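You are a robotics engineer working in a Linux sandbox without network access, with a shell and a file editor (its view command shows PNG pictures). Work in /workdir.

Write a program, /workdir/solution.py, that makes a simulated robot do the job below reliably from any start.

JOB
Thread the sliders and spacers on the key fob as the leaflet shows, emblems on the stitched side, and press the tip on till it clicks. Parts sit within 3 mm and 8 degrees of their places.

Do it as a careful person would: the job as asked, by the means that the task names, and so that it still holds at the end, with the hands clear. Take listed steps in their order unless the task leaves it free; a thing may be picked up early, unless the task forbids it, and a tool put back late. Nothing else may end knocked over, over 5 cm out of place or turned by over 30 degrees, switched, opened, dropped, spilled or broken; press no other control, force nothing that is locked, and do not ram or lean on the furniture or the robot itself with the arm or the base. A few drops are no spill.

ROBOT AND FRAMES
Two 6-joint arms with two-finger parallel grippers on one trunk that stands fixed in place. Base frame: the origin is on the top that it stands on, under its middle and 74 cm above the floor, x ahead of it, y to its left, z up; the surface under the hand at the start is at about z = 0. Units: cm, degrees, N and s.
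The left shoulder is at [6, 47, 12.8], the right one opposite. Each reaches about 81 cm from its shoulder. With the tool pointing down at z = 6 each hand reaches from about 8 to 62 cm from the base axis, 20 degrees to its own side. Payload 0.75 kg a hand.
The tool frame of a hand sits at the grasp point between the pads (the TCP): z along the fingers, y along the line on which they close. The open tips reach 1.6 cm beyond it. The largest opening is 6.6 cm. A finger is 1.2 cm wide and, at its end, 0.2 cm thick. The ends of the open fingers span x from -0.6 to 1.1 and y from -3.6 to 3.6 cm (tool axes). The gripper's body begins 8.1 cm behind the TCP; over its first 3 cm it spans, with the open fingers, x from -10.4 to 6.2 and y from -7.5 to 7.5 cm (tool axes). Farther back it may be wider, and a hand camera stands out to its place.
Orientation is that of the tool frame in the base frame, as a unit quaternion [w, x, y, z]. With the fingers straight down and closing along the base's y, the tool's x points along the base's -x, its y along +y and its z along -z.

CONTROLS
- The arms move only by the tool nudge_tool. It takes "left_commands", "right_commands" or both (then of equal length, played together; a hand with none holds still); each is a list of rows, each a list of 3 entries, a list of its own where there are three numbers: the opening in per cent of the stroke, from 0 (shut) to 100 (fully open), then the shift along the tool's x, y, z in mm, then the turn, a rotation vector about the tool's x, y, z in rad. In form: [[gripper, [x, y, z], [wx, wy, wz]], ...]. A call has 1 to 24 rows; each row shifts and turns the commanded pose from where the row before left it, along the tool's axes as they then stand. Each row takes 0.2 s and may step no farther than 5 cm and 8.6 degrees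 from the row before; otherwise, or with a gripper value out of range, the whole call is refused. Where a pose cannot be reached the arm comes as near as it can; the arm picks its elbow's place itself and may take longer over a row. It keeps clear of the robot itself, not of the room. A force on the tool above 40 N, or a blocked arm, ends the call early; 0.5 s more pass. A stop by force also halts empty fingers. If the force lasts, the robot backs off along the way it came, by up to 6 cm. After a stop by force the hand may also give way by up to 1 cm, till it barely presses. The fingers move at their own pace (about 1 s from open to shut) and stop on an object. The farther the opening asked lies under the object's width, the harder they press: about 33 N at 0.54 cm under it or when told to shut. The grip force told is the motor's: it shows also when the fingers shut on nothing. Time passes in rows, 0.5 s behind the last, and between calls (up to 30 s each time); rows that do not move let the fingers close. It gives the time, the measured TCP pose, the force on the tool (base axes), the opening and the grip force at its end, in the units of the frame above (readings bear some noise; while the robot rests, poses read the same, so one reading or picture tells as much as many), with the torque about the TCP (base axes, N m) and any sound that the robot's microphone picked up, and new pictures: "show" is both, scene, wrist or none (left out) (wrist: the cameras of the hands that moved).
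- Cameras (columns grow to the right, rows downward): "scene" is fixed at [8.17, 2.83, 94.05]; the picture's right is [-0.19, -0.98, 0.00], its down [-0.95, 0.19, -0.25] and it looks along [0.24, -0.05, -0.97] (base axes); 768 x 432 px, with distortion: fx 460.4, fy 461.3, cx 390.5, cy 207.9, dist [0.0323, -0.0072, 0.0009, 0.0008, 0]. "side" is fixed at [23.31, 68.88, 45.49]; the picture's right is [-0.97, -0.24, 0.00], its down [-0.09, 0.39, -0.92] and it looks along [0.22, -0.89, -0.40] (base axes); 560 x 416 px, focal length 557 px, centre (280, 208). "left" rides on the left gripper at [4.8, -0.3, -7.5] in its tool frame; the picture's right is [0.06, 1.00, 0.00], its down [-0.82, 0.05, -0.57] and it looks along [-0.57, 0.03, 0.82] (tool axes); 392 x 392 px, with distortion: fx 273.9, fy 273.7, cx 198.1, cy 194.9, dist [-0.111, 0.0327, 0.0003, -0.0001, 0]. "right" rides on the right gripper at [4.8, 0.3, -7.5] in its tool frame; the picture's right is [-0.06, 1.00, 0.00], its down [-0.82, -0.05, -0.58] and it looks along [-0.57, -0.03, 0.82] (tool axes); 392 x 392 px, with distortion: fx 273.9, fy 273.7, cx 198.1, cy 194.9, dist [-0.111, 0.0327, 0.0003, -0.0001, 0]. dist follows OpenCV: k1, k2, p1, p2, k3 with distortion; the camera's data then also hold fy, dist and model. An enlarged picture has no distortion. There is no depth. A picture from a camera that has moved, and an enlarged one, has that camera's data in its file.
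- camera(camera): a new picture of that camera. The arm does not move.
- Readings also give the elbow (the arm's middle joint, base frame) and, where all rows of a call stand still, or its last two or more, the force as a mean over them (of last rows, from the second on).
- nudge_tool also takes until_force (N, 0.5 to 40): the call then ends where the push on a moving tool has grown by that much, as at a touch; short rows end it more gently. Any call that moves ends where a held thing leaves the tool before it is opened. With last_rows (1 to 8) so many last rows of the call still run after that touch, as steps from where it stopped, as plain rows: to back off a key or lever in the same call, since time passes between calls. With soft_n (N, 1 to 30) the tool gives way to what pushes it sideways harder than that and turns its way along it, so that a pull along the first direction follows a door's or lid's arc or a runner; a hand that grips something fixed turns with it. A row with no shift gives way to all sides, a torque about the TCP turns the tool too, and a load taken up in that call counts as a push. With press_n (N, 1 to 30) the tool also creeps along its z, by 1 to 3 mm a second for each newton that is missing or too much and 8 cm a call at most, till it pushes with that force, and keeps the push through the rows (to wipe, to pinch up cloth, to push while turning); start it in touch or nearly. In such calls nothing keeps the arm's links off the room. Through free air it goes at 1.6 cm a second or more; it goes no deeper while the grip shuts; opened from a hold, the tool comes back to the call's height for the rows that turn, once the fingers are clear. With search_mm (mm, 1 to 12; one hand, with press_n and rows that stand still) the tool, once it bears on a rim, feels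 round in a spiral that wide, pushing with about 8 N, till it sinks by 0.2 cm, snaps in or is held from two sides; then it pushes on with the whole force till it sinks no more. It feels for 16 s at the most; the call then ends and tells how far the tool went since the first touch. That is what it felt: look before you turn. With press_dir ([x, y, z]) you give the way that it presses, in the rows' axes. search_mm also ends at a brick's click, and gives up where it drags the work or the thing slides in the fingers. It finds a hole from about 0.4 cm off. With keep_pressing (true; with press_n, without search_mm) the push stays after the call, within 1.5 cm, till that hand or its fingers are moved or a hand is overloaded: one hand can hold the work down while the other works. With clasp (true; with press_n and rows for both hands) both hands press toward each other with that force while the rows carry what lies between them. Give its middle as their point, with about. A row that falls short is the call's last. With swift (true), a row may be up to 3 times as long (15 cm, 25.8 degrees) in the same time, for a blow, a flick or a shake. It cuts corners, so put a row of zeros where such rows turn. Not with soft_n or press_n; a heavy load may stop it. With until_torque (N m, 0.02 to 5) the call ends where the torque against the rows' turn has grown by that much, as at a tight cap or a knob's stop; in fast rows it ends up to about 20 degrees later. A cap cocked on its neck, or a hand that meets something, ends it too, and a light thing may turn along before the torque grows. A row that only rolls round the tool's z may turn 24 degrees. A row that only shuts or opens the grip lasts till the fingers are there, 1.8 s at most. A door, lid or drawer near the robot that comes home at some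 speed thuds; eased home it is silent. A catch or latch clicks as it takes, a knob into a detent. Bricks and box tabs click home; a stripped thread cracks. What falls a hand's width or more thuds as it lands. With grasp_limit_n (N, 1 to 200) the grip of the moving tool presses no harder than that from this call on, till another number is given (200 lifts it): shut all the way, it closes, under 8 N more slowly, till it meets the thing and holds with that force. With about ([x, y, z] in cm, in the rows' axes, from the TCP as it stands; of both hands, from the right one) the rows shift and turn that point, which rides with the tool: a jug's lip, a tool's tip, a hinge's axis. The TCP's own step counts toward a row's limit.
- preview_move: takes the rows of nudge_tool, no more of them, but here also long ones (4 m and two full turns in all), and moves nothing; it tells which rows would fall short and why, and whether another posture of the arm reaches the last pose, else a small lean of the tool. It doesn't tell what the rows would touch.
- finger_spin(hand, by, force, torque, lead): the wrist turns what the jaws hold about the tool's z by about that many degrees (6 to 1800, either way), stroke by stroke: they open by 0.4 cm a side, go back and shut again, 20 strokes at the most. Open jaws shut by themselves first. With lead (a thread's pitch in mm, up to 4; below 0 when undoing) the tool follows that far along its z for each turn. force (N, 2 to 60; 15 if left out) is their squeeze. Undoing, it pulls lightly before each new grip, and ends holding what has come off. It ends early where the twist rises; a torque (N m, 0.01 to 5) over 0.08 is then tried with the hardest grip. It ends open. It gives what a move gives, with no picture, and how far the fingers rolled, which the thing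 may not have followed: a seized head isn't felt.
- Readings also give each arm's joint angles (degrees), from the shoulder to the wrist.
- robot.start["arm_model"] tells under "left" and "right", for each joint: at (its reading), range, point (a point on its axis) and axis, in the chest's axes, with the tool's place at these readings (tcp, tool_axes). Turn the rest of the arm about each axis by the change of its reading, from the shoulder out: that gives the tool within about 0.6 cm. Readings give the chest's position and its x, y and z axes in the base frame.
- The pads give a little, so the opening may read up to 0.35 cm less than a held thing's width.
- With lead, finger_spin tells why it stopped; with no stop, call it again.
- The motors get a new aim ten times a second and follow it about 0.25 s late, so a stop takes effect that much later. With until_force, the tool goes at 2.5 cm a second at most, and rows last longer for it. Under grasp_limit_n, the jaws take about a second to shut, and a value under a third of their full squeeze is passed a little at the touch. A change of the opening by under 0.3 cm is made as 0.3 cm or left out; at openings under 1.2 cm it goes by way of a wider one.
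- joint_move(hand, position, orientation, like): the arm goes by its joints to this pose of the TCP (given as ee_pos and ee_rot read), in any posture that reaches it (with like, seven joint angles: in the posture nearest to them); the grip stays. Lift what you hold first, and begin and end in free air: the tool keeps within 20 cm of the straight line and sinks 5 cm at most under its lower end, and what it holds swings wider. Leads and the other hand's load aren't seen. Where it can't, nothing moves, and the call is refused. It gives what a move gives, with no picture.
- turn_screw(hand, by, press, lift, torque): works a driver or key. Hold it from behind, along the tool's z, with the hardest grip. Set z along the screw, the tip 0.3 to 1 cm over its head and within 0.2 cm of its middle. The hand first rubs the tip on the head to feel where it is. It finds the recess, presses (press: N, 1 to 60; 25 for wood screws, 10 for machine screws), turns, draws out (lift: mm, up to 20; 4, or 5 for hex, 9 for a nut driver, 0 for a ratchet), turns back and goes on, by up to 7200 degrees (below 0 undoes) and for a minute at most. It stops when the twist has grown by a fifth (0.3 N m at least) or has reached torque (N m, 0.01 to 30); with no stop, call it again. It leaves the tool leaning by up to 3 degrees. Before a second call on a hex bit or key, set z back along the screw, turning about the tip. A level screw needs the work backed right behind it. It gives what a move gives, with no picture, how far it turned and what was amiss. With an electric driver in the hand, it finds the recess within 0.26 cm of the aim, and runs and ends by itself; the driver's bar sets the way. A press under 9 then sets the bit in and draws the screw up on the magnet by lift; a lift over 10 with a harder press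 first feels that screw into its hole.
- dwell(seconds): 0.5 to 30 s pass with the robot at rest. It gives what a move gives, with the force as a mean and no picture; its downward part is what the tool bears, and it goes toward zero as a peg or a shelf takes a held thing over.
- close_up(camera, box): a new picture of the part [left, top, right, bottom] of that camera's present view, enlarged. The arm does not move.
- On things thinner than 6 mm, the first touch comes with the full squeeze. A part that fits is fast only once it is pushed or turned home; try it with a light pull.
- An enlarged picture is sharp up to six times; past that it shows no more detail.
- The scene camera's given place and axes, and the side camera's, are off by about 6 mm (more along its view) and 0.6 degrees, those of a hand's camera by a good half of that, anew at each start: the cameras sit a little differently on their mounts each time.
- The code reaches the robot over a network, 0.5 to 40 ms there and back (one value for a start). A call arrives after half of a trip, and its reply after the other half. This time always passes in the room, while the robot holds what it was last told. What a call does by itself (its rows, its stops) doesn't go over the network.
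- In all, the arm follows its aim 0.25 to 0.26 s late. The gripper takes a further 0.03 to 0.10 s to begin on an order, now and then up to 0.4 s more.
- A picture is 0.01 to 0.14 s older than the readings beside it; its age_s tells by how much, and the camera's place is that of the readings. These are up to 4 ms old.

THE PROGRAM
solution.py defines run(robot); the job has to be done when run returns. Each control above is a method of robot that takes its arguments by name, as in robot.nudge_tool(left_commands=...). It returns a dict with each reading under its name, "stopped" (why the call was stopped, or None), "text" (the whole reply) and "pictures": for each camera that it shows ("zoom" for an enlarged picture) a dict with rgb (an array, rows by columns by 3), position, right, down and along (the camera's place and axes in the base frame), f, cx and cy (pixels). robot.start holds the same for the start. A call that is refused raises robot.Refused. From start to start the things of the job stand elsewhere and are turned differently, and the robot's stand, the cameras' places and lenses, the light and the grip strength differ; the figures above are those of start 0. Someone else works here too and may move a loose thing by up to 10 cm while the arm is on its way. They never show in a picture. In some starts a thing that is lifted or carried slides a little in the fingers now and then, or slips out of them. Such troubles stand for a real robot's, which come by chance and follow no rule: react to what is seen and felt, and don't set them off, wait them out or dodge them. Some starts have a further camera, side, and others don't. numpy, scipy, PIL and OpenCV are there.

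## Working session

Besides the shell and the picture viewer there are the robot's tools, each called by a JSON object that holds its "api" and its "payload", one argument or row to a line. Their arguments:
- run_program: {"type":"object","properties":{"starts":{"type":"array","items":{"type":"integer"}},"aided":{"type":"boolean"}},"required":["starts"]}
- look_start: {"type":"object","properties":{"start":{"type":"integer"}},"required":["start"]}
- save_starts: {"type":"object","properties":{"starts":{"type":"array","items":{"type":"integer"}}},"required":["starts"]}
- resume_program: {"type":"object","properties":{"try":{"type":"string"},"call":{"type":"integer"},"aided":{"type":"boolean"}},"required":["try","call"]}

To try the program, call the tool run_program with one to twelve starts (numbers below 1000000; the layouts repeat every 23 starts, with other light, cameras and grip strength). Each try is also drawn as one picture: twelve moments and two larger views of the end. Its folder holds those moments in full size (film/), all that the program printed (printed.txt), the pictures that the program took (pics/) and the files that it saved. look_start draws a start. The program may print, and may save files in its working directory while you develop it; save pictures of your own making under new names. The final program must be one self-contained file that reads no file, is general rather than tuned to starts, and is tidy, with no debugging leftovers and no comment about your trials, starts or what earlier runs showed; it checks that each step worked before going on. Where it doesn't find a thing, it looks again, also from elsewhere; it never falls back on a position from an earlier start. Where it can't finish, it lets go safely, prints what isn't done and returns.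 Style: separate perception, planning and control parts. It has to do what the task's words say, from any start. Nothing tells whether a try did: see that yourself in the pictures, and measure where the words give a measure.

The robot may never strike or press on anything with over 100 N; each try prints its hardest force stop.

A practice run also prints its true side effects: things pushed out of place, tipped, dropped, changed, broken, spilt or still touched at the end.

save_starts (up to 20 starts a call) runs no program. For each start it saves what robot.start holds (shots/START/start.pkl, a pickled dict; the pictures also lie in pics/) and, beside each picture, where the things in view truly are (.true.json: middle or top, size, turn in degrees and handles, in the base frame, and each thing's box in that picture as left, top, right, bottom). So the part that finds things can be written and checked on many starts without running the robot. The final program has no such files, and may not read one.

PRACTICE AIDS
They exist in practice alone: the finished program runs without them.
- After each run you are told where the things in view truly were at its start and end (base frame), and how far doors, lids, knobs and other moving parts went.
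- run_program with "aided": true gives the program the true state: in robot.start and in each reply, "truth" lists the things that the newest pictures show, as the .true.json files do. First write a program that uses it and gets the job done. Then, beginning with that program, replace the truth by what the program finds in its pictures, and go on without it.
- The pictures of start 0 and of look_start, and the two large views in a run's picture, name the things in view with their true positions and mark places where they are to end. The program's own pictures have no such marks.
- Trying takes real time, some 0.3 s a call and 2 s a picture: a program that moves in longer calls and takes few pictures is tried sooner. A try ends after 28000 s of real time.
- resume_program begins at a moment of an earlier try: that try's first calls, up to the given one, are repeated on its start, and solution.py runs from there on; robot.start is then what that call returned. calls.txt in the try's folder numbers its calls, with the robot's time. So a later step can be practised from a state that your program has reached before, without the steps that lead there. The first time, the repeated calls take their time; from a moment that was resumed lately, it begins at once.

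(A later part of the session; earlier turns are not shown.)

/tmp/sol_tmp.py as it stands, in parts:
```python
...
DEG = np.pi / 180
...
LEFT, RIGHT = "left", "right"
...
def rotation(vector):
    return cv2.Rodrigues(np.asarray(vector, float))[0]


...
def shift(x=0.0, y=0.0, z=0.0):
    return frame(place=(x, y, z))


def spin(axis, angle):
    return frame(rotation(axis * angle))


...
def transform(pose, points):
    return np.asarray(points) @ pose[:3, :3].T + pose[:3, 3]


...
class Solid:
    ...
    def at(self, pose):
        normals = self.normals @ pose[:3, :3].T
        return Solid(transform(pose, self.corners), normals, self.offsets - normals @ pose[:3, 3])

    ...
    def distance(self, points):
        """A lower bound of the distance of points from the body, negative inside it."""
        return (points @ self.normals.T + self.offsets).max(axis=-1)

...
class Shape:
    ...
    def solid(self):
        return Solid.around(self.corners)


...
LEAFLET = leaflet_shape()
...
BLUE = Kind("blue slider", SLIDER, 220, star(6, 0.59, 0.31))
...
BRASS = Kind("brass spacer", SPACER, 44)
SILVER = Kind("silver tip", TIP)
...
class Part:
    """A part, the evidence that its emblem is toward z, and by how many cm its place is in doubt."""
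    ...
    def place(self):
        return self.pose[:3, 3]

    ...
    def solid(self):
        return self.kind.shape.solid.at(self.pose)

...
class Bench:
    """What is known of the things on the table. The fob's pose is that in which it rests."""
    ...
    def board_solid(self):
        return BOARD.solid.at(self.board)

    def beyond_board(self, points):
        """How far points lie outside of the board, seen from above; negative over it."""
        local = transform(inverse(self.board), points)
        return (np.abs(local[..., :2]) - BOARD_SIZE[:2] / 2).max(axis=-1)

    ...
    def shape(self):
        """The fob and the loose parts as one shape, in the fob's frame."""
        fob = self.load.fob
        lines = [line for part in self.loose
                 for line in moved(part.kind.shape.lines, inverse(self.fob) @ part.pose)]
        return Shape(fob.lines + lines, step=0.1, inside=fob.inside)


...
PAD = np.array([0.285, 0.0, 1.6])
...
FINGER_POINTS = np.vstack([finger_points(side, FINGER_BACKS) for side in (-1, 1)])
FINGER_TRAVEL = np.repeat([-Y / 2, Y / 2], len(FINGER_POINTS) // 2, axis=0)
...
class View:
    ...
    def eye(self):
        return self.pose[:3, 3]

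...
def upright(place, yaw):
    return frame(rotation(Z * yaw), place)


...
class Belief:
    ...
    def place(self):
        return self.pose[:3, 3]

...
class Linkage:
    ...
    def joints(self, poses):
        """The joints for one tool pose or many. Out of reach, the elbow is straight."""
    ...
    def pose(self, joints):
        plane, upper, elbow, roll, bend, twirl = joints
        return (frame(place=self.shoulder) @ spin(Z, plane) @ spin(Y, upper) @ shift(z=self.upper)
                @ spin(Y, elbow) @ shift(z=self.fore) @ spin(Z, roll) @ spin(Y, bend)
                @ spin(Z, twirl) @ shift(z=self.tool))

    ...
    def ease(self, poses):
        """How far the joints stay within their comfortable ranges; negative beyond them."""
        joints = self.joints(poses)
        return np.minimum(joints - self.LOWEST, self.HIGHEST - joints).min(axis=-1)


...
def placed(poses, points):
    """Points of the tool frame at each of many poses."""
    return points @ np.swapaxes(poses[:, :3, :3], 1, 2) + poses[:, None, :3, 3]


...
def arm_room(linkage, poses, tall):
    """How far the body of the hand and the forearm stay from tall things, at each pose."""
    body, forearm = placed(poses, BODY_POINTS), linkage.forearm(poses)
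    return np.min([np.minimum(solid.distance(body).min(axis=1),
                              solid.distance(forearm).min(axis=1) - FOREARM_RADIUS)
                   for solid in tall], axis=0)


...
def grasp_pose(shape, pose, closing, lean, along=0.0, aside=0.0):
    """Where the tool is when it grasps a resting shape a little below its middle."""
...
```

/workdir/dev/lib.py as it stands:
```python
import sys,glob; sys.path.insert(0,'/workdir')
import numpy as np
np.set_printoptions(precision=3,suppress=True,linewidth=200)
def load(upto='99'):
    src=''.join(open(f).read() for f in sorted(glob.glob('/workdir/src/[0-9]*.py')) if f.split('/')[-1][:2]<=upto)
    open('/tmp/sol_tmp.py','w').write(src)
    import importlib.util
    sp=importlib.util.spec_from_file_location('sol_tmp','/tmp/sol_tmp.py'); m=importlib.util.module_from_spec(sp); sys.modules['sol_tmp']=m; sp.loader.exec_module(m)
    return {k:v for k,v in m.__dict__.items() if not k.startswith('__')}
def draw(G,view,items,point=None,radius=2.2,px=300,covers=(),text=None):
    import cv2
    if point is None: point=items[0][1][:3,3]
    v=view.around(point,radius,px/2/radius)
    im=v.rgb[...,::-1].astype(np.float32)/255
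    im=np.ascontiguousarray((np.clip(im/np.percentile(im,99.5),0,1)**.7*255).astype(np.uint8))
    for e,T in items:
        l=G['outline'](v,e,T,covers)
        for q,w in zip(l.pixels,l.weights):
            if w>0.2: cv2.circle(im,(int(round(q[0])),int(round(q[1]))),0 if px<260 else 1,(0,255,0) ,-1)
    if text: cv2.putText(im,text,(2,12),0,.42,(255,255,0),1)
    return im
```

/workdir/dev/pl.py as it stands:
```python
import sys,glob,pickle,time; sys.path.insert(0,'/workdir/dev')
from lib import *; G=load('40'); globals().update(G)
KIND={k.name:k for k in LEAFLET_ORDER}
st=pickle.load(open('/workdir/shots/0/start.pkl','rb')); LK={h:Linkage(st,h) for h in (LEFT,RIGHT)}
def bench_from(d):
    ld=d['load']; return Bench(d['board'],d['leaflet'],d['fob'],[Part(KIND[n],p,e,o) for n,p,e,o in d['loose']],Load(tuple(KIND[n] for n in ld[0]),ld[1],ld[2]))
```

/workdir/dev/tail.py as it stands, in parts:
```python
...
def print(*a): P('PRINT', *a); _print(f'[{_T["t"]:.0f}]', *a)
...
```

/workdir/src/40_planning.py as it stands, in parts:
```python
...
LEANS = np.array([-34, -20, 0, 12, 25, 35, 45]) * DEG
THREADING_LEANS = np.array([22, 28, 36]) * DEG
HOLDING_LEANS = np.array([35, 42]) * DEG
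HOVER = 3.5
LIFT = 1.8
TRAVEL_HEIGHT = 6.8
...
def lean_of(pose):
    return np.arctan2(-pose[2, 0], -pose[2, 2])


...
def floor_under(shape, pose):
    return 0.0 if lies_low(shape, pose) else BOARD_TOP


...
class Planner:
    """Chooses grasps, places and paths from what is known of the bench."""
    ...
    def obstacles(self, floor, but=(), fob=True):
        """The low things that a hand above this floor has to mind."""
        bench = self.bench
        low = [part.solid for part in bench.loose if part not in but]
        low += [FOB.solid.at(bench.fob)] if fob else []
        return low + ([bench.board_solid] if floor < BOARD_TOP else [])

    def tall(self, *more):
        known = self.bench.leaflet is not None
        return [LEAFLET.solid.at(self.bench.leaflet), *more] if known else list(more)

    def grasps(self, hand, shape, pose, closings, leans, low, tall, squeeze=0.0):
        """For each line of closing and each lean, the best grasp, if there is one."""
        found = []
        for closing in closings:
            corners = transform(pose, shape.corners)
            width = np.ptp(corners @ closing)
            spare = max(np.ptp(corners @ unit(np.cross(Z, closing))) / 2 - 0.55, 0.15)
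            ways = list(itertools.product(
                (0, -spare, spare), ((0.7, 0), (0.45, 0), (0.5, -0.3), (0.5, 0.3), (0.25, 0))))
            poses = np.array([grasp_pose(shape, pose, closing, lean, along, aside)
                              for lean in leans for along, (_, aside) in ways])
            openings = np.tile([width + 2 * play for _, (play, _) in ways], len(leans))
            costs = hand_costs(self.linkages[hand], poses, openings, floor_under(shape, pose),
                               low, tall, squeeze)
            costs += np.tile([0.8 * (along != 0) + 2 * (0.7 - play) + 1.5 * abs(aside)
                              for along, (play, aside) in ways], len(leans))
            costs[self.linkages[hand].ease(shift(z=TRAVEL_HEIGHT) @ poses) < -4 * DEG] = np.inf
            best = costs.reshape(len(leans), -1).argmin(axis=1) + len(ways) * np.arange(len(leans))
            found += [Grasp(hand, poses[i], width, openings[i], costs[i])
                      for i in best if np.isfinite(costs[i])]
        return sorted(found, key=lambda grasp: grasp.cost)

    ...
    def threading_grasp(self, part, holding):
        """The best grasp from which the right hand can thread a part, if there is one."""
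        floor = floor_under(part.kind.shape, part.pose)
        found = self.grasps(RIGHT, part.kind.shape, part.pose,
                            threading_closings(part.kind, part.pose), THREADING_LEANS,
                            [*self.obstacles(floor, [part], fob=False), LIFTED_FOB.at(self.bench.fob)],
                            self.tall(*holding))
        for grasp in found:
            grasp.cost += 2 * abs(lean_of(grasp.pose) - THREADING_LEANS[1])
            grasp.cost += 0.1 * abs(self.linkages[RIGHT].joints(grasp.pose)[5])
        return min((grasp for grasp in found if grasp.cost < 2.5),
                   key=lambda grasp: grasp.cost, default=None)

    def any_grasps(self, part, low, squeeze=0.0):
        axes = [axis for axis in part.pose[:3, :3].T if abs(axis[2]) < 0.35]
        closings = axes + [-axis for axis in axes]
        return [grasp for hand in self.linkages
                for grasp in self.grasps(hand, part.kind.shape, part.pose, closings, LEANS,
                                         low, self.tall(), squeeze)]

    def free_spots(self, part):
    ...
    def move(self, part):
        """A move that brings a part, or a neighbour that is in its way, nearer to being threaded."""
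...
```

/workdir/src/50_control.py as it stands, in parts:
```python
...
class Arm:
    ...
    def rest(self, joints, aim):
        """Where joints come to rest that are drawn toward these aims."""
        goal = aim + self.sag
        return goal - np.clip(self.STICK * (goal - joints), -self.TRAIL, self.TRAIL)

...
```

```bash
cd /workdir; cp src/40_planning.py /tmp/40_old.py; cat > dev/tablerand.py <<'E'
import sys; sys.path.insert(0,'/workdir/dev')
from pl import *
rng=np.random.default_rng(int(sys.argv[1]) if len(sys.argv)>1 else 0)
print({h:(LK[h].upper,LK[h].fore,LK[h].tool,LK[h].shoulder) for h in LK}[RIGHT])
b=bench_from(pickle.load(open('/workdir/dev/b18.pkl','rb'))); P=Planner(LK,b)
p=b.loose[1]
for g in P.any_grasps(p,P.obstacles(0,[p])): print('18:',g.hand,round(lean_of(g.pose)/DEG),round(g.opening,2),round(g.cost,2),(transform(g.pose,PAD)-p.place).round(2),round(LK[g.hand].ease(g.pose)/DEG))
n=0;fail=[];sq=0;t0=time.time();costs=[]
for i in range(250):
    by=rng.uniform(-9,12); board=upright((rng.uniform(33.6,35.7),by,0.7),rng.uniform(-5,2)*DEG)
    leaf=upright((rng.uniform(53,58),by+rng.uniform(-13,13),0),rng.uniform(-6,6)*DEG)
    k=[BLUE,BRASS,BRASS,SILVER][rng.integers(4)] if i%5==0 else [BLUE,BRASS][rng.integers(2)]
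    T=spin(Z,rng.uniform(0,2*np.pi))
    if k is not SILVER: T=T@[np.eye(4),np.eye(4),spin(X,np.pi/2),spin(Y,np.pi/2)][rng.integers(4)]
    T[:3,3]=transform(board,(14+rng.uniform(0.8,3.1),rng.uniform(-24,24),0)); T[2,3]=0
    T[2,3]=-transform(T,k.shape.corners)[:,2].min()
    b=Bench(board,leaf,upright((28,by-8,1.95),90*DEG),[Part(k,T)]); c=transform(T,k.shape.corners)
    if b.beyond_board(c).min()<0.1 or LEAFLET.solid.at(leaf).distance(c).min()<0.3 or T[0,3]>51.6: continue
    P=Planner(LK,b); p=b.loose[0]; n+=1
    f=P.any_grasps(p,P.obstacles(0,[p]))
    if not f:
        f=P.any_grasps(p,P.obstacles(0,[p]),0.4); sq+=bool(f)
        fail.append((bool(f),k.name,p.place.round(1),p.pose[2,:3].round(0),round(float(b.beyond_board(c).min()),2),round(float(LEAFLET.solid.at(leaf).distance(c).min()),1)))
    if f: costs.append(min(g.cost for g in f))
print(n,'failed',len(fail)-sq,'squeezed',sq,'time',round(time.time()-t0,1),'cost pct',np.percentile(costs,[50,75,90,99]).round(1))
for f in fail: print(f)
E
OMP_NUM_THREADS=1 python3 dev/tablerand.py
```

```text
(np.float64(30.590523042275695), np.float64(29.99672982176557), np.float64(19.972443516004745), array([  6.02, -47.01,  12.82]))
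164 failed 1 squeezed 24 time 13.4 cost pct [1.3 4.6 5.7 7.3]
(True, 'blue slider', array([49.2,  4.7,  0.7]), array([-1.,  0.,  0.]), 0.68, 2.2)
(True, 'blue slider', array([51.2, 21.4,  1.2]), array([0., 1., 0.]), 0.1, 6.1)
(False, 'brass spacer', array([50.1,  2.4,  0.5]), array([0., 0., 1.]), 0.18, 5.4)
(True, 'blue slider', array([50.4,  1.8,  1.2]), array([0., 1., 0.]), 0.2, 5.5)
(True, 'brass spacer', array([50.5,  8.5,  1.2]), array([0., 1., 0.]), 0.4, 2.8)
(True, 'brass spacer', array([49.8, 18. ,  0.4]), array([-1.,  0.,  0.]), 0.18, 4.4)
(True, 'brass spacer', array([51.3, 26.1,  0.6]), array([0., 0., 1.]), 0.42, 0.4)
(True, 'brass spacer', array([48.5, -2.8,  0.5]), array([0., 0., 1.]), 0.19, 7.3)
(True, 'brass spacer', array([ 50.5, -14.7,   0.6]), array([0., 0., 1.]), 0.54, 1.5)
(True, 'blue slider', array([ 50.2, -18. ,   1.2]), array([0., 1., 0.]), 0.24, 4.3)
(True, 'brass spacer', array([50.7,  0.4,  0.6]), array([0., 0., 1.]), 0.47, 3.8)
(True, 'blue slider', array([50. , -2.8,  0.7]), array([-1.,  0.,  0.]), 0.46, 2.7)
(True, 'brass spacer', array([49. ,  6.2,  1.1]), array([0., 1., 0.]), 0.2, 4.2)
(True, 'blue slider', array([ 50.6, -24.1,   0.6]), array([0., 0., 1.]), 0.12, 1.9)
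(True, 'brass spacer', array([48.5, -7.3,  1.2]), array([0., 1., 0.]), 0.18, 5.0)
(True, 'brass spacer', array([51.5, 19.8,  0.6]), array([0., 0., 1.]), 0.22, 3.0)
(True, 'brass spacer', array([49.5,  0.4,  1.2]), array([0., 1., 0.]), 0.39, 6.3)
(True, 'brass spacer', array([48.2, -2.1,  0.6]), array([0., 0., 1.]), 0.59, 6.6)
(True, 'brass spacer', array([51.2,  2.2,  0.4]), array([-1.,  0.,  0.]), 0.2, 4.8)
(True, 'blue slider', array([49.4,  0.3,  0.6]), array([0., 0., 1.]), 0.49, 6.2)
(True, 'brass spacer', array([51.3, -6.7,  0.4]), array([-1.,  0.,  0.]), 1.24, 1.4)
(True, 'brass spacer', array([49.7,  7.7,  0.6]), array([0., 0., 1.]), 0.39, 4.2)
(True, 'brass spacer', array([49.3, -8.4,  0.4]), array([-1.,  0.,  0.]), 0.39, 4.3)
(True, 'brass spacer', array([50.2,  7.1,  1.2]), array([0., 1., 0.]), 0.32, 3.3)
(True, 'blue slider', array([49.6, -1.9,  0.6]), array([0., 0., 1.]), 0.59, 3.4)
```

```bash
cd /workdir; python3 - <<'E'
import re
s=open('src/40_planning.py').read()
s=s.replace('''    def grasps(self, hand, shape, pose, closings, leans, low, tall, squeeze=0.0):
        """For each line of closing and each lean, the best grasp, if there is one."""
''','''    def grasps(self, hand, shape, pose, closings, leans, low, tall, overhang=0.0, squeeze=0.0):
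        """For each line of closing and each lean, the best grasp, if there is one.

        In a tight spot the pads may overhang the shape, and the fingers squeeze by low things.
        """
''')
s=s.replace('''/ 2 - 0.55, 0.15)
            ways''','''/ 2 - 0.55, 0.15) + overhang
            ways''')
s=s.replace('''costs[self.linkages[hand].ease(shift(z=TRAVEL_HEIGHT) @ poses) < -4 * DEG] = np.inf''',
'''costs[self.linkages[hand].ease(shift(z=HOVER) @ poses) < -4 * DEG] = np.inf''')
s=s.replace('''    def any_grasps(self, part, low, squeeze=0.0):
        axes = [axis for axis in part.pose[:3, :3].T if abs(axis[2]) < 0.35]
        closings = axes + [-axis for axis in axes]
        return [grasp for hand in self.linkages
                for grasp in self.grasps(hand, part.kind.shape, part.pose, closings, LEANS,
                                         low, self.tall(), squeeze)]
''','''    def any_grasps(self, part, overhang=0.0, squeeze=0.0):
        low = self.obstacles(floor_under(part.kind.shape, part.pose), [part])
        axes = [axis for axis in part.pose[:3, :3].T if abs(axis[2]) < 0.35]
        closings = axes + [-axis for axis in axes]
        return [grasp for hand in self.linkages
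                for grasp in self.grasps(hand, part.kind.shape, part.pose, closings, LEANS,
                                         low, self.tall(), overhang, squeeze)]
''')
s=s.replace('''        floor = floor_under(part.kind.shape, part.pose)
        found = self.any_grasps(part, self.obstacles(floor, [part]))
        if not found:
            neighbours = [other for other in self.bench.loose if other is not part
                          and np.linalg.norm(other.place - part.place) < 4.5]
            for other in neighbours:
                low = self.obstacles(floor_under(other.kind.shape, other.pose), [other])
                if self.any_grasps(other, low):
                    return self.move(other)
            found = self.any_grasps(part, self.obstacles(floor, [part]), squeeze=0.4)
''','''        found = self.any_grasps(part)
        for other in [] if found else self.bench.loose:
            if 0 < np.linalg.norm(other.place - part.place) < 4.5 and self.any_grasps(other):
                return self.move(other)
        for overhang, squeeze in TIGHT_GRASPS:
            found = found or self.any_grasps(part, overhang, squeeze)
''')
s=s.replace('''HOVER = 3.5
''','''TIGHT_GRASPS = [(0.3, 0), (0.5, 0), (0.3, 0.2), (0.5, 0.4)]
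HOVER = 3.5
''')
open('src/40_planning.py','w').write(s)
s=open('dev/tablerand.py').read()
s=s.replace("for g in P.any_grasps(p,P.obstacles(0,[p])):","for g in sum([P.any_grasps(p,*t) for t in [(0,0)]+TIGHT_GRASPS],[]):")
s=s[:s.index("    f=P.any_grasps(p,P.obstacles")]+'''    for tier,t in enumerate([(0,0)]+TIGHT_GRASPS):
        f=P.any_grasps(p,*t)
        if f: break
    else: tier=9
    costs.append(tier)
    if tier>2: fail.append((tier,k.name,p.place.round(1),p.pose[2,:3].round(0),round(float(b.beyond_board(c).min()),2),round(float(LEAFLET.solid.at(leaf).distance(c).min()),1)))
print(n,Counter(costs),'time',round(time.time()-t0,1))
for f in fail: print(f)
'''
open('dev/tablerand.py','w').write(s)
E
OMP_NUM_THREADS=1 python3 dev/tablerand.py
```

```text
(np.float64(30.590523042275695), np.float64(29.99672982176557), np.float64(19.972443516004745), array([  6.02, -47.01,  12.82]))
18: left 35 3.7 7.98 [ 0.64 -0.08  0.07] 6
18: left -34 3.7 8.01 [ 0.64 -0.08  0.06] 7
18: right 35 3.7 7.46 [ 0.64 -0.08  0.07] 10
18: right -34 3.7 7.57 [ 0.64 -0.08  0.06] 10
164 Counter({0: 140, 1: 13, 2: 5, 3: 4, 4: 2}) time 14.9
(4, 'brass spacer', array([50.1,  2.4,  0.5]), array([0., 0., 1.]), 0.18, 5.4)
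(3, 'brass spacer', array([51.3, 26.1,  0.6]), array([0., 0., 1.]), 0.42, 0.4)
(3, 'brass spacer', array([48.5, -2.8,  0.5]), array([0., 0., 1.]), 0.19, 7.3)
(3, 'brass spacer', array([49. ,  6.2,  1.1]), array([0., 1., 0.]), 0.2, 4.2)
(3, 'brass spacer', array([48.5, -7.3,  1.2]), array([0., 1., 0.]), 0.18, 5.0)
(4, 'brass spacer', array([51.2,  2.2,  0.4]), array([-1.,  0.,  0.]), 0.2, 4.8)
```

```bash
cd /workdir; cat > dev/g18b.py <<'E'
import sys; sys.path.insert(0,'/workdir/dev')
from pl import *
b=bench_from(pickle.load(open('/workdir/dev/b18.pkl','rb'))); P=Planner(LK,b)
p=b.loose[1]; print(p.pose, LK[LEFT].shoulder)
for hand in (RIGHT,LEFT):
 for yaw in (0,-12,12):
  c=rotation(Z*yaw*DEG)@p.pose[:3,1]; c=c*np.sign(c[1])
  for lean in (16,20,25,30,35):
    out=[]
    for along in (0.45,0.65):
      for sg in (1,-1):
        T=grasp_pose(p.kind.shape,p.pose,c,lean*DEG,sg*along)
        if transform(T,PAD)[0]<p.place[0]: continue
        for op in (3.7,2.8):
          f=placed(T[None],FINGER_POINTS+op*FINGER_TRAVEL)
          out.append(f"a{along} o{op} room {b.board_solid.distance(f).min():.2f}")
        out.append(f"elbow {LK[hand].joints(T)[2]/DEG:.0f} hover {LK[hand].joints(shift(z=HOVER)@T)[2]/DEG:.0f} up {LK[hand].joints(T)[1]/DEG:.0f} tall {arm_room(LK[hand],T[None],P.tall())[0]:.1f} |")
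    print(hand,yaw,lean,*out)
E
OMP_NUM_THREADS=1 python3 dev/g18b.py
```

```text
[[ 0.002  0.125  0.992 50.333]
 [-0.001  0.992 -0.125 -1.857]
 [-1.    -0.     0.002  0.401]
 [ 0.     0.     0.     1.   ]] [ 6.02 46.99 12.82]
right 0 16 a0.45 o3.7 room -0.09 a0.45 o2.8 room -0.02 elbow 0 hover 0 up 82 tall 1.4 | a0.65 o3.7 room 0.11 a0.65 o2.8 room 0.18 elbow 0 hover 0 up 82 tall 1.2 |
right 0 20 a0.45 o3.7 room -0.15 a0.45 o2.8 room -0.08 elbow 16 hover 4 up 74 tall 2.5 | a0.65 o3.7 room 0.05 a0.65 o2.8 room 0.12 elbow 15 hover 0 up 75 tall 2.3 |
right 0 25 a0.45 o3.7 room -0.21 a0.45 o2.8 room -0.15 elbow 26 hover 21 up 70 tall 3.9 | a0.65 o3.7 room -0.02 a0.65 o2.8 room 0.02 elbow 25 hover 20 up 70 tall 3.7 |
right 0 30 a0.45 o3.7 room -0.27 a0.45 o2.8 room -0.21 elbow 33 hover 30 up 67 tall 5.3 | a0.65 o3.7 room -0.08 a0.65 o2.8 room -0.08 elbow 32 hover 29 up 68 tall 5.1 |
right 0 35 a0.45 o3.7 room -0.32 a0.45 o2.8 room -0.25 elbow 38 hover 36 up 65 tall 6.6 | a0.65 o3.7 room -0.19 a0.65 o2.8 room -0.19 elbow 38 hover 35 up 66 tall 6.4 |
right -12 16 a0.45 o3.7 room -0.36 a0.45 o2.8 room -0.21 elbow 0 hover 0 up 82 tall 1.3 | a0.65 o3.7 room -0.17 a0.65 o2.8 room -0.17 elbow 0 hover 0 up 82 tall 1.1 |
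right -12 20 a0.45 o3.7 room -0.40 a0.45 o2.8 room -0.25 elbow 0 hover 0 up 83 tall 2.4 | a0.65 o3.7 room -0.22 a0.65 o2.8 room -0.22 elbow 0 hover 0 up 83 tall 2.2 |
right -12 25 a0.45 o3.7 room -0.45 a0.45 o2.8 room -0.29 elbow 0 hover 0 up 83 tall 3.7 | a0.65 o3.7 room -0.29 a0.65 o2.8 room -0.29 elbow 0 hover 0 up 83 tall 3.5 |
right -12 30 a0.45 o3.7 room -0.48 a0.45 o2.8 room -0.36 elbow 16 hover 7 up 76 tall 5.0 | a0.65 o3.7 room -0.36 a0.65 o2.8 room -0.36 elbow 15 hover 5 up 76 tall 4.9 |
right -12 35 a0.45 o3.7 room -0.51 a0.45 o2.8 room -0.45 elbow 22 hover 17 up 74 tall 6.3 | a0.65 o3.7 room -0.45 a0.65 o2.8 room -0.44 elbow 21 hover 17 up 74 tall 6.1 |
right 12 16 a0.45 o3.7 room 0.11 a0.45 o2.8 room 0.14 elbow 16 hover 3 up 74 tall 1.4 | a0.65 o3.7 room 0.18 a0.65 o2.8 room 0.18 elbow 14 hover 0 up 75 tall 1.2 |
right 12 20 a0.45 o3.7 room 0.05 a0.45 o2.8 room 0.08 elbow 27 hover 22 up 69 tall 2.5 | a0.65 o3.7 room 0.11 a0.65 o2.8 room 0.11 elbow 26 hover 20 up 70 tall 2.3 |
right 12 25 a0.45 o3.7 room -0.02 a0.45 o2.8 room 0.01 elbow 36 hover 33 up 65 tall 3.9 | a0.65 o3.7 room 0.02 a0.65 o2.8 room 0.02 elbow 35 hover 32 up 65 tall 3.7 |
right 12 30 a0.45 o3.7 room -0.08 a0.45 o2.8 room -0.08 elbow 43 hover 40 up 62 tall 5.2 | a0.65 o3.7 room -0.08 a0.65 o2.8 room -0.08 elbow 42 hover 40 up 63 tall 5.1 |
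right 12 35 a0.45 o3.7 room -0.19 a0.45 o2.8 room -0.19 elbow 49 hover 46 up 60 tall 6.6 | a0.65 o3.7 room -0.19 a0.65 o2.8 room -0.19 elbow 48 hover 46 up 61 tall 6.4 |
left 0 16 a0.45 o3.7 room -0.09 a0.45 o2.8 room -0.02 elbow 0 hover 0 up 82 tall 1.4 | a0.65 o3.7 room 0.11 a0.65 o2.8 room 0.18 elbow 0 hover 0 up 82 tall 1.2 |
left 0 20 a0.45 o3.7 room -0.15 a0.45 o2.8 room -0.08 elbow 0 hover 0 up 83 tall 2.5 | a0.65 o3.7 room 0.05 a0.65 o2.8 room 0.12 elbow 0 hover 0 up 83 tall 2.3 |
left 0 25 a0.45 o3.7 room -0.21 a0.45 o2.8 room -0.15 elbow 12 hover 0 up 77 tall 3.9 | a0.65 o3.7 room -0.02 a0.65 o2.8 room 0.02 elbow 9 hover 0 up 78 tall 3.7 |
left 0 30 a0.45 o3.7 room -0.27 a0.45 o2.8 room -0.21 elbow 26 hover 22 up 71 tall 5.3 | a0.65 o3.7 room -0.08 a0.65 o2.8 room -0.08 elbow 25 hover 20 up 71 tall 5.1 |
left 0 35 a0.45 o3.7 room -0.32 a0.45 o2.8 room -0.25 elbow 35 hover 32 up 67 tall 6.6 | a0.65 o3.7 room -0.19 a0.65 o2.8 room -0.19 elbow 34 hover 31 up 68 tall 6.4 |
left -12 16 a0.45 o3.7 room -0.36 a0.45 o2.8 room -0.21 elbow 0 hover 0 up 82 tall 1.3 | a0.65 o3.7 room -0.17 a0.65 o2.8 room -0.17 elbow 0 hover 0 up 82 tall 1.1 |
left -12 20 a0.45 o3.7 room -0.40 a0.45 o2.8 room -0.25 elbow 0 hover 0 up 83 tall 2.4 | a0.65 o3.7 room -0.22 a0.65 o2.8 room -0.22 elbow 0 hover 0 up 83 tall 2.2 |
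left -12 25 a0.45 o3.7 room -0.45 a0.45 o2.8 room -0.29 elbow 25 hover 20 up 71 tall 3.7 | a0.65 o3.7 room -0.29 a0.65 o2.8 room -0.29 elbow 24 hover 18 up 71 tall 3.5 |
left -12 30 a0.45 o3.7 room -0.48 a0.45 o2.8 room -0.36 elbow 36 hover 33 up 66 tall 5.0 | a0.65 o3.7 room -0.36 a0.65 o2.8 room -0.36 elbow 35 hover 32 up 66 tall 4.9 |
left -12 35 a0.45 o3.7 room -0.51 a0.45 o2.8 room -0.45 elbow 44 hover 41 up 63 tall 6.3 | a0.65 o3.7 room -0.45 a0.65 o2.8 room -0.44 elbow 43 hover 41 up 63 tall 6.1 |
left 12 16 a0.45 o3.7 room 0.11 a0.45 o2.8 room 0.14 elbow 0 hover 0 up 82 tall 1.4 | a0.65 o3.7 room 0.18 a0.65 o2.8 room 0.18 elbow 0 hover 0 up 82 tall 1.2 |
left 12 20 a0.45 o3.7 room 0.05 a0.45 o2.8 room 0.08 elbow 0 hover 0 up 83 tall 2.5 | a0.65 o3.7 room 0.11 a0.65 o2.8 room 0.11 elbow 0 hover 0 up 83 tall 2.3 |
left 12 25 a0.45 o3.7 room -0.02 a0.45 o2.8 room 0.01 elbow 0 hover 0 up 83 tall 3.9 | a0.65 o3.7 room 0.02 a0.65 o2.8 room 0.02 elbow 0 hover 0 up 83 tall 3.7 |
left 12 30 a0.45 o3.7 room -0.08 a0.45 o2.8 room -0.08 elbow 0 hover 0 up 84 tall 5.2 | a0.65 o3.7 room -0.08 a0.65 o2.8 room -0.08 elbow 0 hover 0 up 84 tall 5.1 |
left 12 35 a0.45 o3.7 room -0.19 a0.45 o2.8 room -0.19 elbow 18 hover 12 up 76 tall 6.6 | a0.65 o3.7 room -0.19 a0.65 o2.8 room -0.19 elbow 17 hover 10 up 76 tall 6.4 |
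```

```bash
cd /workdir; python3 - <<'E'
s=open('src/40_planning.py').read()
s=s.replace('''TIGHT_GRASPS = [(0.3, 0), (0.5, 0), (0.3, 0.2), (0.5, 0.4)]
''','')
s=s.replace('''THREADING_LEANS = np''','''ALL_LEANS = np.arange(-34, 43, 4) * DEG
THREADING_LEANS = np''',1)
s=s.replace('''                              for lean in leans for along, (_, aside) in ways])
''','''                              for lean in leans for along, (_, aside) in ways])
            poses[:, 2, 3] += overhang / 2
''')
s=s.replace('''    def any_grasps(self, part, overhang=0.0, squeeze=0.0):''','''    def any_grasps(self, part, leans=LEANS, overhang=0.0, squeeze=0.0):''')
s=s.replace('''part.pose, closings, LEANS,
                                         low, self.tall(), overhang''','''part.pose, closings, leans,
                                         low, self.tall(), overhang''')
s=s.replace('''        for overhang, squeeze in TIGHT_GRASPS:
            found = found or self.any_grasps(part, overhang, squeeze)
''','''        for overhang, squeeze in ((0.25, 0), (0.5, 0), (0.5, 0.2), (0.5, 0.45)):
            found = found or self.any_grasps(part, ALL_LEANS, overhang, squeeze)
''')
open('src/40_planning.py','w').write(s)
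s=open('dev/tablerand.py').read()
s=s.replace("[(0,0)]+TIGHT_GRASPS","TI").replace("rng=np","TI=[(LEANS,0,0)]+[(ALL_LEANS,*t) for t in ((0.25, 0), (0.5, 0), (0.5, 0.2), (0.5, 0.45))]\nrng=np",1)
s=s.replace("for g in sum([P.any_grasps(p,*t) for t in TI],[]):","for g in next(filter(None,[P.any_grasps(p,*t) for t in TI])):")
s=s.replace("n=0;","m=P.move(p); print('move',m.grasp.hand,lean_of(m.grasp.pose)/DEG,lean_of(m.release)/DEG,m.rest[:3,3],m.rest[2,:3])\nn=0;")
open('dev/tablerand.py','w').write(s)
E
OMP_NUM_THREADS=1 python3 dev/tablerand.py;OMP_NUM_THREADS=1 python3 dev/tablerand.py 1 | tail -n +5
```

```text
(np.float64(30.590523042275695), np.float64(29.99672982176557), np.float64(19.972443516004745), array([  6.02, -47.01,  12.82]))
18: left 38 3.3 6.81 [0.68 0.22 0.34] 11
18: left 34 3.3 6.98 [0.68 0.22 0.31] 6
18: left 42 3.2 7.1 [ 0.64 -0.08  0.36] 12
18: left -34 3.7 7.24 [ 0.64 -0.08  0.31] 6
18: left -30 3.3 7.55 [0.68 0.22 0.28] 2
18: right 34 3.7 6.34 [ 0.64 -0.08  0.31] 9
18: right -30 3.7 6.44 [ 0.64 -0.08  0.28] 6
18: right 30 3.7 6.48 [ 0.64 -0.08  0.28] 4
18: right -34 3.7 6.79 [ 0.64 -0.08  0.31] 10
18: right 38 3.3 6.81 [0.68 0.22 0.34] 11
18: right 42 3.2 7.07 [ 0.64 -0.08  0.36] 13
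18: right -26 3.7 7.08 [ 0.64 -0.08  0.25] 1
18: right 26 3.3 7.84 [ 0.61 -0.38  0.25] 1
move right -29.999999999999996 45.0 [ 39.407 -18.108   2.489] [ 0.  0. -1.]
164 Counter({0: 140, 1: 20, 2: 3, 3: 1}) time 18.0
(3, 'brass spacer', array([50.1,  2.4,  0.5]), array([0., 0., 1.]), 0.18, 5.4)
18: left -34 3.7 7.24 [ 0.64 -0.08  0.31] 6
18: left -30 3.3 7.55 [0.68 0.22 0.28] 2
18: right 34 3.7 6.34 [ 0.64 -0.08  0.31] 9
18: right -30 3.7 6.44 [ 0.64 -0.08  0.28] 6
18: right 30 3.7 6.48 [ 0.64 -0.08  0.28] 4
18: right -34 3.7 6.79 [ 0.64 -0.08  0.31] 10
18: right 38 3.3 6.81 [0.68 0.22 0.34] 11
18: right 42 3.2 7.07 [ 0.64 -0.08  0.36] 13
18: right -26 3.7 7.08 [ 0.64 -0.08  0.25] 1
18: right 26 3.3 7.84 [ 0.61 -0.38  0.25] 1
move right -29.999999999999996 45.0 [ 39.407 -18.108   2.489] [ 0.  0. -1.]
171 Counter({0: 144, 1: 22, 2: 3, 3: 2}) time 20.6
(3, 'blue slider', array([50.8, -5.6,  0.6]), array([0., 0., 1.]), 0.18, 2.2)
(3, 'blue slider', array([51.3, 24. ,  0.7]), array([-1.,  0.,  0.]), 0.19, 0.8)
```

```bash
cd /workdir; cat src/10_edges.py src/20_view.py src/21_survey.py
```

```text
# ======================================================================== things

@dataclass
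class Edges:
    """Points along the edges of a model, with the two faces that meet at each."""
    points: np.ndarray
    tangents: np.ndarray
    faces: np.ndarray
    bevels: np.ndarray
    weights: np.ndarray
    step: float
    inside: list = ()

    @classmethod
    def along(cls, lines, step, inside=()):
        """Samples lines of the form (start, end, one face, other face, bevel, weight)."""
        rows = []
        for start, end, one, other, bevel, weight in lines:
            length = np.linalg.norm(end - start)
            count = max(1, round(length / step))
            weight = weight * length / (count * step)
            for share in (np.arange(count) + 0.5) / count:
                point = start + share * (end - start)
                rows.append((point, (end - start) / length, (one, other), bevel, weight))
        return cls(*(np.array(column, float) for column in zip(*rows)), step, inside)


def section(x, width, height):
    return np.array([(x, y * width / 2, z * height / 2)
                     for y, z in ((-1, -1), (1, -1), (1, 1), (-1, 1))])


def corners_of(sections):
    return np.vstack([section(*cut) for cut in sections])


def drawn(corners, face, weight=1.0, bevel=0.0):
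    """The lines of a figure that lies in a face."""
    corners = np.asarray(corners, float) - bevel * face
    return [(start, end, face, face, bevel, weight)
            for start, end in zip(corners, np.roll(corners, -1, axis=0))]


def lofted(sections, bevel=0.0, ends=(True, True)):
    """The lines of a body with these sections along x, as (x, width, height)."""
    inward = np.zeros(len(sections))
    inward[[0, -1]] = bevel * ends[0], -bevel * ends[1]
    rings = [section(x + move, width - 2 * bevel, height - 2 * bevel)
             for (x, width, height), move in zip(sections, inward)]
    sides = [unit(np.cross(np.roll(ring, -1, axis=0) - ring, following - ring))
             for ring, following in zip(rings, rings[1:])]
    faces = [[-X] * 4, *sides, [X] * 4]
    lines = []
    for i, ring in enumerate(rings):
        last = i == len(rings) - 1
        for k in range(4):
            if (i > 0 or ends[0]) and (not last or ends[1]):
                lines.append((ring[k], ring[(k + 1) % 4], faces[i][k], faces[i + 1][k], bevel, 1.0))
            if not last:
                lines.append((ring[k], rings[i + 1][k], sides[i][k], sides[i][k - 1], bevel, 1.0))
    return lines


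def star(points, outer, inner):
    angles = np.arange(2 * points) * np.pi / points
    return np.c_[np.cos(angles), np.sin(angles)] * np.tile((outer, inner), points)[:, None]


# ======================================================================== perception

class View:
    """A picture without distortion, and the camera that took it."""

    def __init__(self, rgb, pose, focal, centre):
        self.rgb, self.pose, self.focal, self.centre = rgb, pose, focal, np.asarray(centre, float)

    @classmethod
    def of(cls, picture):
        axes = np.array([picture["right"], picture["down"], picture["along"]]).T
        pose = frame(Rotation.from_matrix(axes).as_matrix(), picture["position"])
        return cls(picture["rgb"], pose, picture["f"], (picture["cx"] - 0.5, picture["cy"] - 0.5))

    @property
    def eye(self):
        return self.pose[:3, 3]

    @property
    def size(self):
        return np.array(self.rgb.shape[1::-1])

    @cached_property
    def tone(self):
        return cv2.GaussianBlur(np.sqrt(self.rgb.astype(np.float32) / 255), (0, 0), 0.7)

    @cached_property
    def grain(self):
        """The usual change of tone over two pixels where there is no edge."""
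        change = np.linalg.norm(self.tone[::4, 2::4] - self.tone[::4, :-2:4], axis=2)
        return max(float(np.median(change[change > 0])), 0.003)

    def depth(self, points):
        return (points - self.eye) @ self.pose[:3, 2]

    def scale(self, point):
        """Pixels to the cm at this point."""
        return self.focal / self.depth(point)

    def project(self, points):
        local = (points - self.eye) @ self.pose[:3, :3]
        return local[..., :2] / np.maximum(local[..., 2:], 1e-3) * self.focal + self.centre

    def rays(self, pixels):
        flat = (np.asarray(pixels, float) - self.centre) / self.focal
        return flat @ self.pose[:3, :2].T + self.pose[:3, 2]

    def at_height(self, pixels, height):
        rays = self.rays(pixels)
        return self.eye + rays * (height - self.eye[2]) / rays[..., 2:]

    def shows(self, pixels, margin=0):
        return np.all((pixels >= margin) & (pixels <= self.size - 1 - margin), axis=-1)

    def around(self, point, radius, scale):
        """The surroundings of a point as a view of their own, with so many pixels to the cm."""
        zoom = scale / self.scale(point)
        half = int(radius * scale)
        corner = self.project(point) - half / zoom
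        source = max(int(2 * half / zoom), 1)
        patch = cv2.warpAffine(self.rgb, np.c_[np.eye(2), -corner], (source, source),
                               borderMode=cv2.BORDER_REPLICATE)
        zoom = 2 * half / source
        rgb = cv2.resize(patch, (2 * half, 2 * half), interpolation=cv2.INTER_AREA)
        return View(rgb, self.pose, self.focal * zoom, (self.centre - corner + 0.5) * zoom - 0.5)

    def sample(self, image, pixels):
        pixels = np.asarray(pixels, np.float32)
        return cv2.remap(image, pixels, None, cv2.INTER_LINEAR, borderMode=cv2.BORDER_REPLICATE)


@dataclass
class Outline:
    """The points of a model's edges that a view shows."""
    pixels: np.ndarray
    normals: np.ndarray
    weights: np.ndarray
    lengths: np.ndarray
    slopes: np.ndarray


def outline(view, edges, pose, covers=(), margin=2):
    """Projects the edges. The slopes tell how a twist of the pose moves each across itself."""
    turn = pose[:3, :3]
    points = transform(pose, edges.points)
    faces = edges.faces @ turn.T
    sight = unit(points - view.eye)
    facing = -np.einsum("nkc,nc->nk", faces, sight)
    rim = facing.min(axis=1) < 0
    across = np.cross(edges.tangents @ turn.T, sight)
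    spread = np.linalg.norm(across, axis=1)
    outward = unit(faces.sum(axis=1))
    across = unit(across) * np.where((across * outward).sum(axis=1) < 0, -1, 1)[:, None]
    points = points + edges.bevels[:, None] * np.where(rim[:, None], across, outward)
    pixels = view.project(points)
    shown = (facing.max(axis=1) > 0.12) & view.shows(pixels, margin)
    for cover in (*covers, *(solid.at(pose) for solid in edges.inside)):
        shown[shown] = ~cover.hides(points[shown], view.eye)
    points, across = points[shown], across[shown]
    normals = across @ view.pose[:3, :2]
    gain = view.scale(points) / np.linalg.norm(normals, axis=1)
    blur = np.where(rim, 0, edges.bevels * view.scale(pose[:3, 3]))
    breadth = np.where(rim, 1, np.clip(facing.min(axis=1) / 0.5, 0.4, 1))
    breadth *= np.where(np.ptp(facing, axis=1) < 1e-6, breadth, 1)
    weights = edges.weights * spread * breadth / (1 + (blur / 2.2) ** 2)
    slopes = np.c_[across, np.cross(points - pose[:3, 3], across)] * gain[:, None]
    return Outline(pixels[shown], unit(normals), weights[shown], weights[shown] * edges.step, slopes)


def edge_profiles(view, line, steps):
    """How fast the tone changes across the outline, at these distances from it."""
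    wider = np.r_[steps[0] - 1, steps[0] - 0.5, steps, steps[-1] + 0.5, steps[-1] + 1]
    spots = line.pixels[:, None] + wider[None, :, None] * line.normals[:, None]
    sideways = 1.5 * line.normals[:, None, ::-1] * (1, -1)
    tones = sum(view.sample(view.tone, spots + k * sideways) for k in (-1, 0, 1)) / 3
    return np.linalg.norm(tones[:, 4:] - tones[:, :-4], axis=2)


def find_edges(view, line, reach):
    """For each point of an outline, how far off the best edge lies and how sure it is."""
    steps = np.arange(-np.ceil(reach) - 0.5, np.ceil(reach) + 0.6, 0.5)
    change = edge_profiles(view, line, steps)
    inner = change[:, 1:-1]
    peaks = (inner >= change[:, :-2]) & (inner >= change[:, 2:])
    merit = peaks * inner / (inner + 0.08) * np.exp(-(steps[1:-1] / reach) ** 2)
    best = merit.argmax(axis=1) + 1
    before, peak, after = (change[np.arange(len(best)), best + k] for k in (-1, 0, 1))
    offsets = steps[best] + 0.25 * (before - after) / np.minimum(before - 2 * peak + after, -1e-6)
    sureness = peak ** 2 / (peak ** 2 + (2 * view.grain + 0.008) ** 2) * (merit.max(axis=1) > 0)
    return offsets, sureness


@dataclass
class Fit:
    """A fitted pose, the length of the model's edges in view, the share of them that is matched,
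    and the inverse covariance that they give to a twist of the pose."""
    pose: np.ndarray
    length: float = 0.0
    share: float = 0.0
    information: np.ndarray = 0.0

    @property
    def support(self):
        return self.length * (self.share - 0.4)

    @property
    def noise(self):
        return np.linalg.inv(self.information + np.diag(np.repeat([1.0, 0.3], 3) ** -2))


def fit(view, edges, pose, doubt, reach, covers=(), prior=None):
    """Draws a model onto the edges of the picture that lie within so many cm of it.

    The doubt holds the standard deviations or the covariance of the prior pose, as a twist.
    """
    prior = pose if prior is None else prior
    stiffness = np.linalg.inv(doubt if np.ndim(doubt) == 2 else covariance(doubt))
    widest = max(reach * view.scale(pose[:3, 3]), 2.0)
    for reach in np.r_[np.geomspace(widest, 1.5, 6), 1.5]:
        line = outline(view, edges, pose, covers)
        if len(line.pixels) < 8:
            return Fit(pose)
        offsets, sureness = find_edges(view, line, reach)
        pull = stiffness @ twist_between(pose, prior)
        twist = np.zeros(6)
        for width in (1.0, 0.5, 0.3):
            errors = (offsets - line.slopes @ twist) / (width * reach)
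            weighted = line.slopes.T * line.weights * sureness / (1 + errors ** 2) / (0.5 * reach) ** 2
            twist = np.linalg.solve(weighted @ line.slopes + stiffness, weighted @ offsets + pull)
        pose = nudged(pose, twist)
    return judge(view, edges, pose, covers)


def best_fit(view, edges, poses, doubt, reach, covers=(), prior=None):
    """The best of the fits that begin at these poses."""
    fits = [fit(view, edges, pose, doubt, reach, covers, prior) for pose in poses]
    return max(fits, key=lambda found: found.support)


def jogged(pose, *ways):
    """The pose shifted by all combinations of minus one, zero or one times these vectors."""
    return [pose @ shift(*np.dot(signs, ways))
            for signs in itertools.product((0, -1, 1), repeat=len(ways))]


def judge(view, edges, pose, covers=()):
    """How well a model at this pose agrees with the picture."""
    line = outline(view, edges, pose, covers)
    if len(line.pixels) < 8:
        return Fit(pose)
    slack = 1.3 + 0.02 * view.scale(pose[:3, 3])
    offsets, sureness = find_edges(view, line, 1.5 * slack)
    matched = sureness * np.exp(-(offsets / slack) ** 4)
    information = (line.slopes.T * line.lengths * matched) @ line.slopes / (0.7 * slack) ** 2
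    return Fit(pose, line.lengths.sum(), np.average(matched, weights=line.lengths), information)


def sharp_edges(view):
    """Thin lines, from 0 to 1, where the tone changes abruptly, and the angle across them."""
    slopes = np.array([cv2.Sobel(view.tone, -1, *order) / 4 for order in ((1, 0), (0, 1))])
    xx, yy, xy = ((slopes[i] * slopes[j]).sum(axis=2) for i, j in ((0, 0), (1, 1), (0, 1)))
    strength = np.sqrt(xx + yy)
    angle = np.arctan2(2 * xy, xx - yy) / 2
    across = np.dstack([np.cos(angle), np.sin(angle)])
    grid = np.dstack(np.meshgrid(*map(np.arange, view.size)))
    beside = [view.sample(strength, grid + k * across) for k in (-3, -1, 1, 3)]
    rise = np.maximum(strength - np.minimum(beside[0], beside[3]), 0)
    return (strength >= np.maximum(beside[1], beside[2])) * rise ** 2 / (rise ** 2 + 0.04 ** 2), angle


class Matcher:
    """Slides outlines over the surroundings of a point to find where they lie on edges."""
    DIRECTIONS = 12

    def __init__(self, view, point, size, reach, scale=18):
        self.view = view.around(point, size + reach + 4 / scale, scale)
        self.reach = int(reach * scale)
        edges, angles = sharp_edges(self.view)
        maps = [2.7 * cv2.GaussianBlur(edges * np.cos(angles - np.float32(angle)) ** 12, (0, 0), 1.1)
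                for angle in np.arange(self.DIRECTIONS) * np.pi / self.DIRECTIONS]
        self.windows = sliding_window_view(np.array(maps), (2 * self.reach + 1,) * 2, axis=(1, 2))

    def slide(self, edges, pose, covers=()):
        """The support of the best place for the model at its height, and its pose there."""
        line = outline(self.view, edges, pose, covers, margin=self.reach + 1)
        directions = np.arctan2(line.normals[:, 1], line.normals[:, 0]) / np.pi * self.DIRECTIONS
        columns, rows = np.round(line.pixels).astype(int).T - self.reach
        windows = self.windows[np.round(directions).astype(int) % self.DIRECTIONS, rows, columns]
        support = np.tensordot(np.float32(line.lengths), windows, 1) - 0.15 * line.lengths.sum()
        best = np.unravel_index(support.argmax(), support.shape)
        pixel = self.view.project(pose[:3, 3]) + np.array(best[::-1]) - self.reach
        return support[best], frame(pose[:3, :3], self.view.at_height(pixel, pose[2, 3]))


FLAT_DOUBT = [1, 1, 0.03, 0.01, 0.01, 0.3]


def work_area(board):
    return transform(board, raised(rectangle(44, 70) + (2, 0), 0))


def upright(place, yaw):
    return frame(rotation(Z * yaw), place)


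def flat_on_board(pose):
    """The nearest pose in which the fob lies on the board."""
    return upright((*pose[:2, 3], BOARD_TOP + HEIGHT / 2), heading(pose[:3, 0]))


def find_large(view, shape, guess, size, reach):
    """Finds a large upright thing that stands within so many cm of a guess."""
    pose = guess
    for scale, reach, turns in ((1, reach, np.arange(-30, 31, 3)), (3, 4, np.arange(-3, 4))):
        matcher = Matcher(view, pose[:3, 3], size, reach, scale)
        tries = [matcher.slide(shape.coarse, pose @ spin(Z, turn * DEG)) for turn in turns]
        pose = max(tries, key=lambda found: found[0])[1]
    return best_fit(view, shape.fine, jogged(pose, 0.6 * X, 0.6 * Y), [2, 2, 1.5, 0.01, 0.01, 0.1], 0.8)


def refit_board(view, board):
    return best_fit(view, BOARD.fine, jogged(board, 0.3 * X, 0.3 * Y, 1.0 * Z),
                    [1, 1, 1, 0.007, 0.007, 0.05], 0.25)


def levelled(view, board):
    """The view and the board moved together so that the board lies flat on the table."""
    flat = upright((*board[:2, 3], BOARD_TOP / 2), heading(board[:3, 0]))
    return View(view.rgb, flat @ inverse(board) @ view.pose, view.focal, view.centre), flat


def tile_boxes(view, area, zoom):
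    """Boxes of the view that together cover an area, each to be enlarged by the zoom."""
    mask = np.zeros(view.rgb.shape[:2], np.uint8)
    cv2.fillConvexPoly(mask, np.int32(view.project(area)), 1)
    size = np.int32(view.size / zoom)
    boxes = []
    while mask.any():
        top = min(np.flatnonzero(mask.any(axis=1))[0] - 2, view.size[1] - size[1]).clip(0)
        used = np.flatnonzero(mask[top:top + size[1]].any(axis=0))
        for left in range(used[0] - 2, used[-1] + 1, size[0] - 4):
            left = np.clip(left, 0, view.size[0] - size[0])
            boxes.append([int(side) for side in (left, top, left + size[0], top + size[1])])
        mask[:top + size[1] - 2 * (top + size[1] < view.size[1])] = 0
    return boxes


def stitched(overview, tiles):
    """One sharp view from the enlarged parts of an overview."""
    zoom = tiles[0].focal / overview.focal
    corners = np.vstack([overview.project(tile.eye + tile.rays([(0, 0), tile.size]))
                         for tile in tiles])
    low, high = corners.min(axis=0), corners.max(axis=0)
    rgb = np.zeros((*np.int32((high - low) * zoom)[::-1], 3), np.uint8)
    whole = View(rgb, overview.pose, tiles[0].focal, (overview.centre - low) * zoom)
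    for piece in (overview, *tiles):
        ratio = whole.focal / piece.focal
        warp = np.c_[np.eye(2) * ratio, whole.centre - ratio * piece.centre]
        cv2.warpAffine(piece.rgb, warp, rgb.shape[1::-1], rgb, cv2.INTER_CUBIC, cv2.BORDER_TRANSPARENT)
    return whole
```

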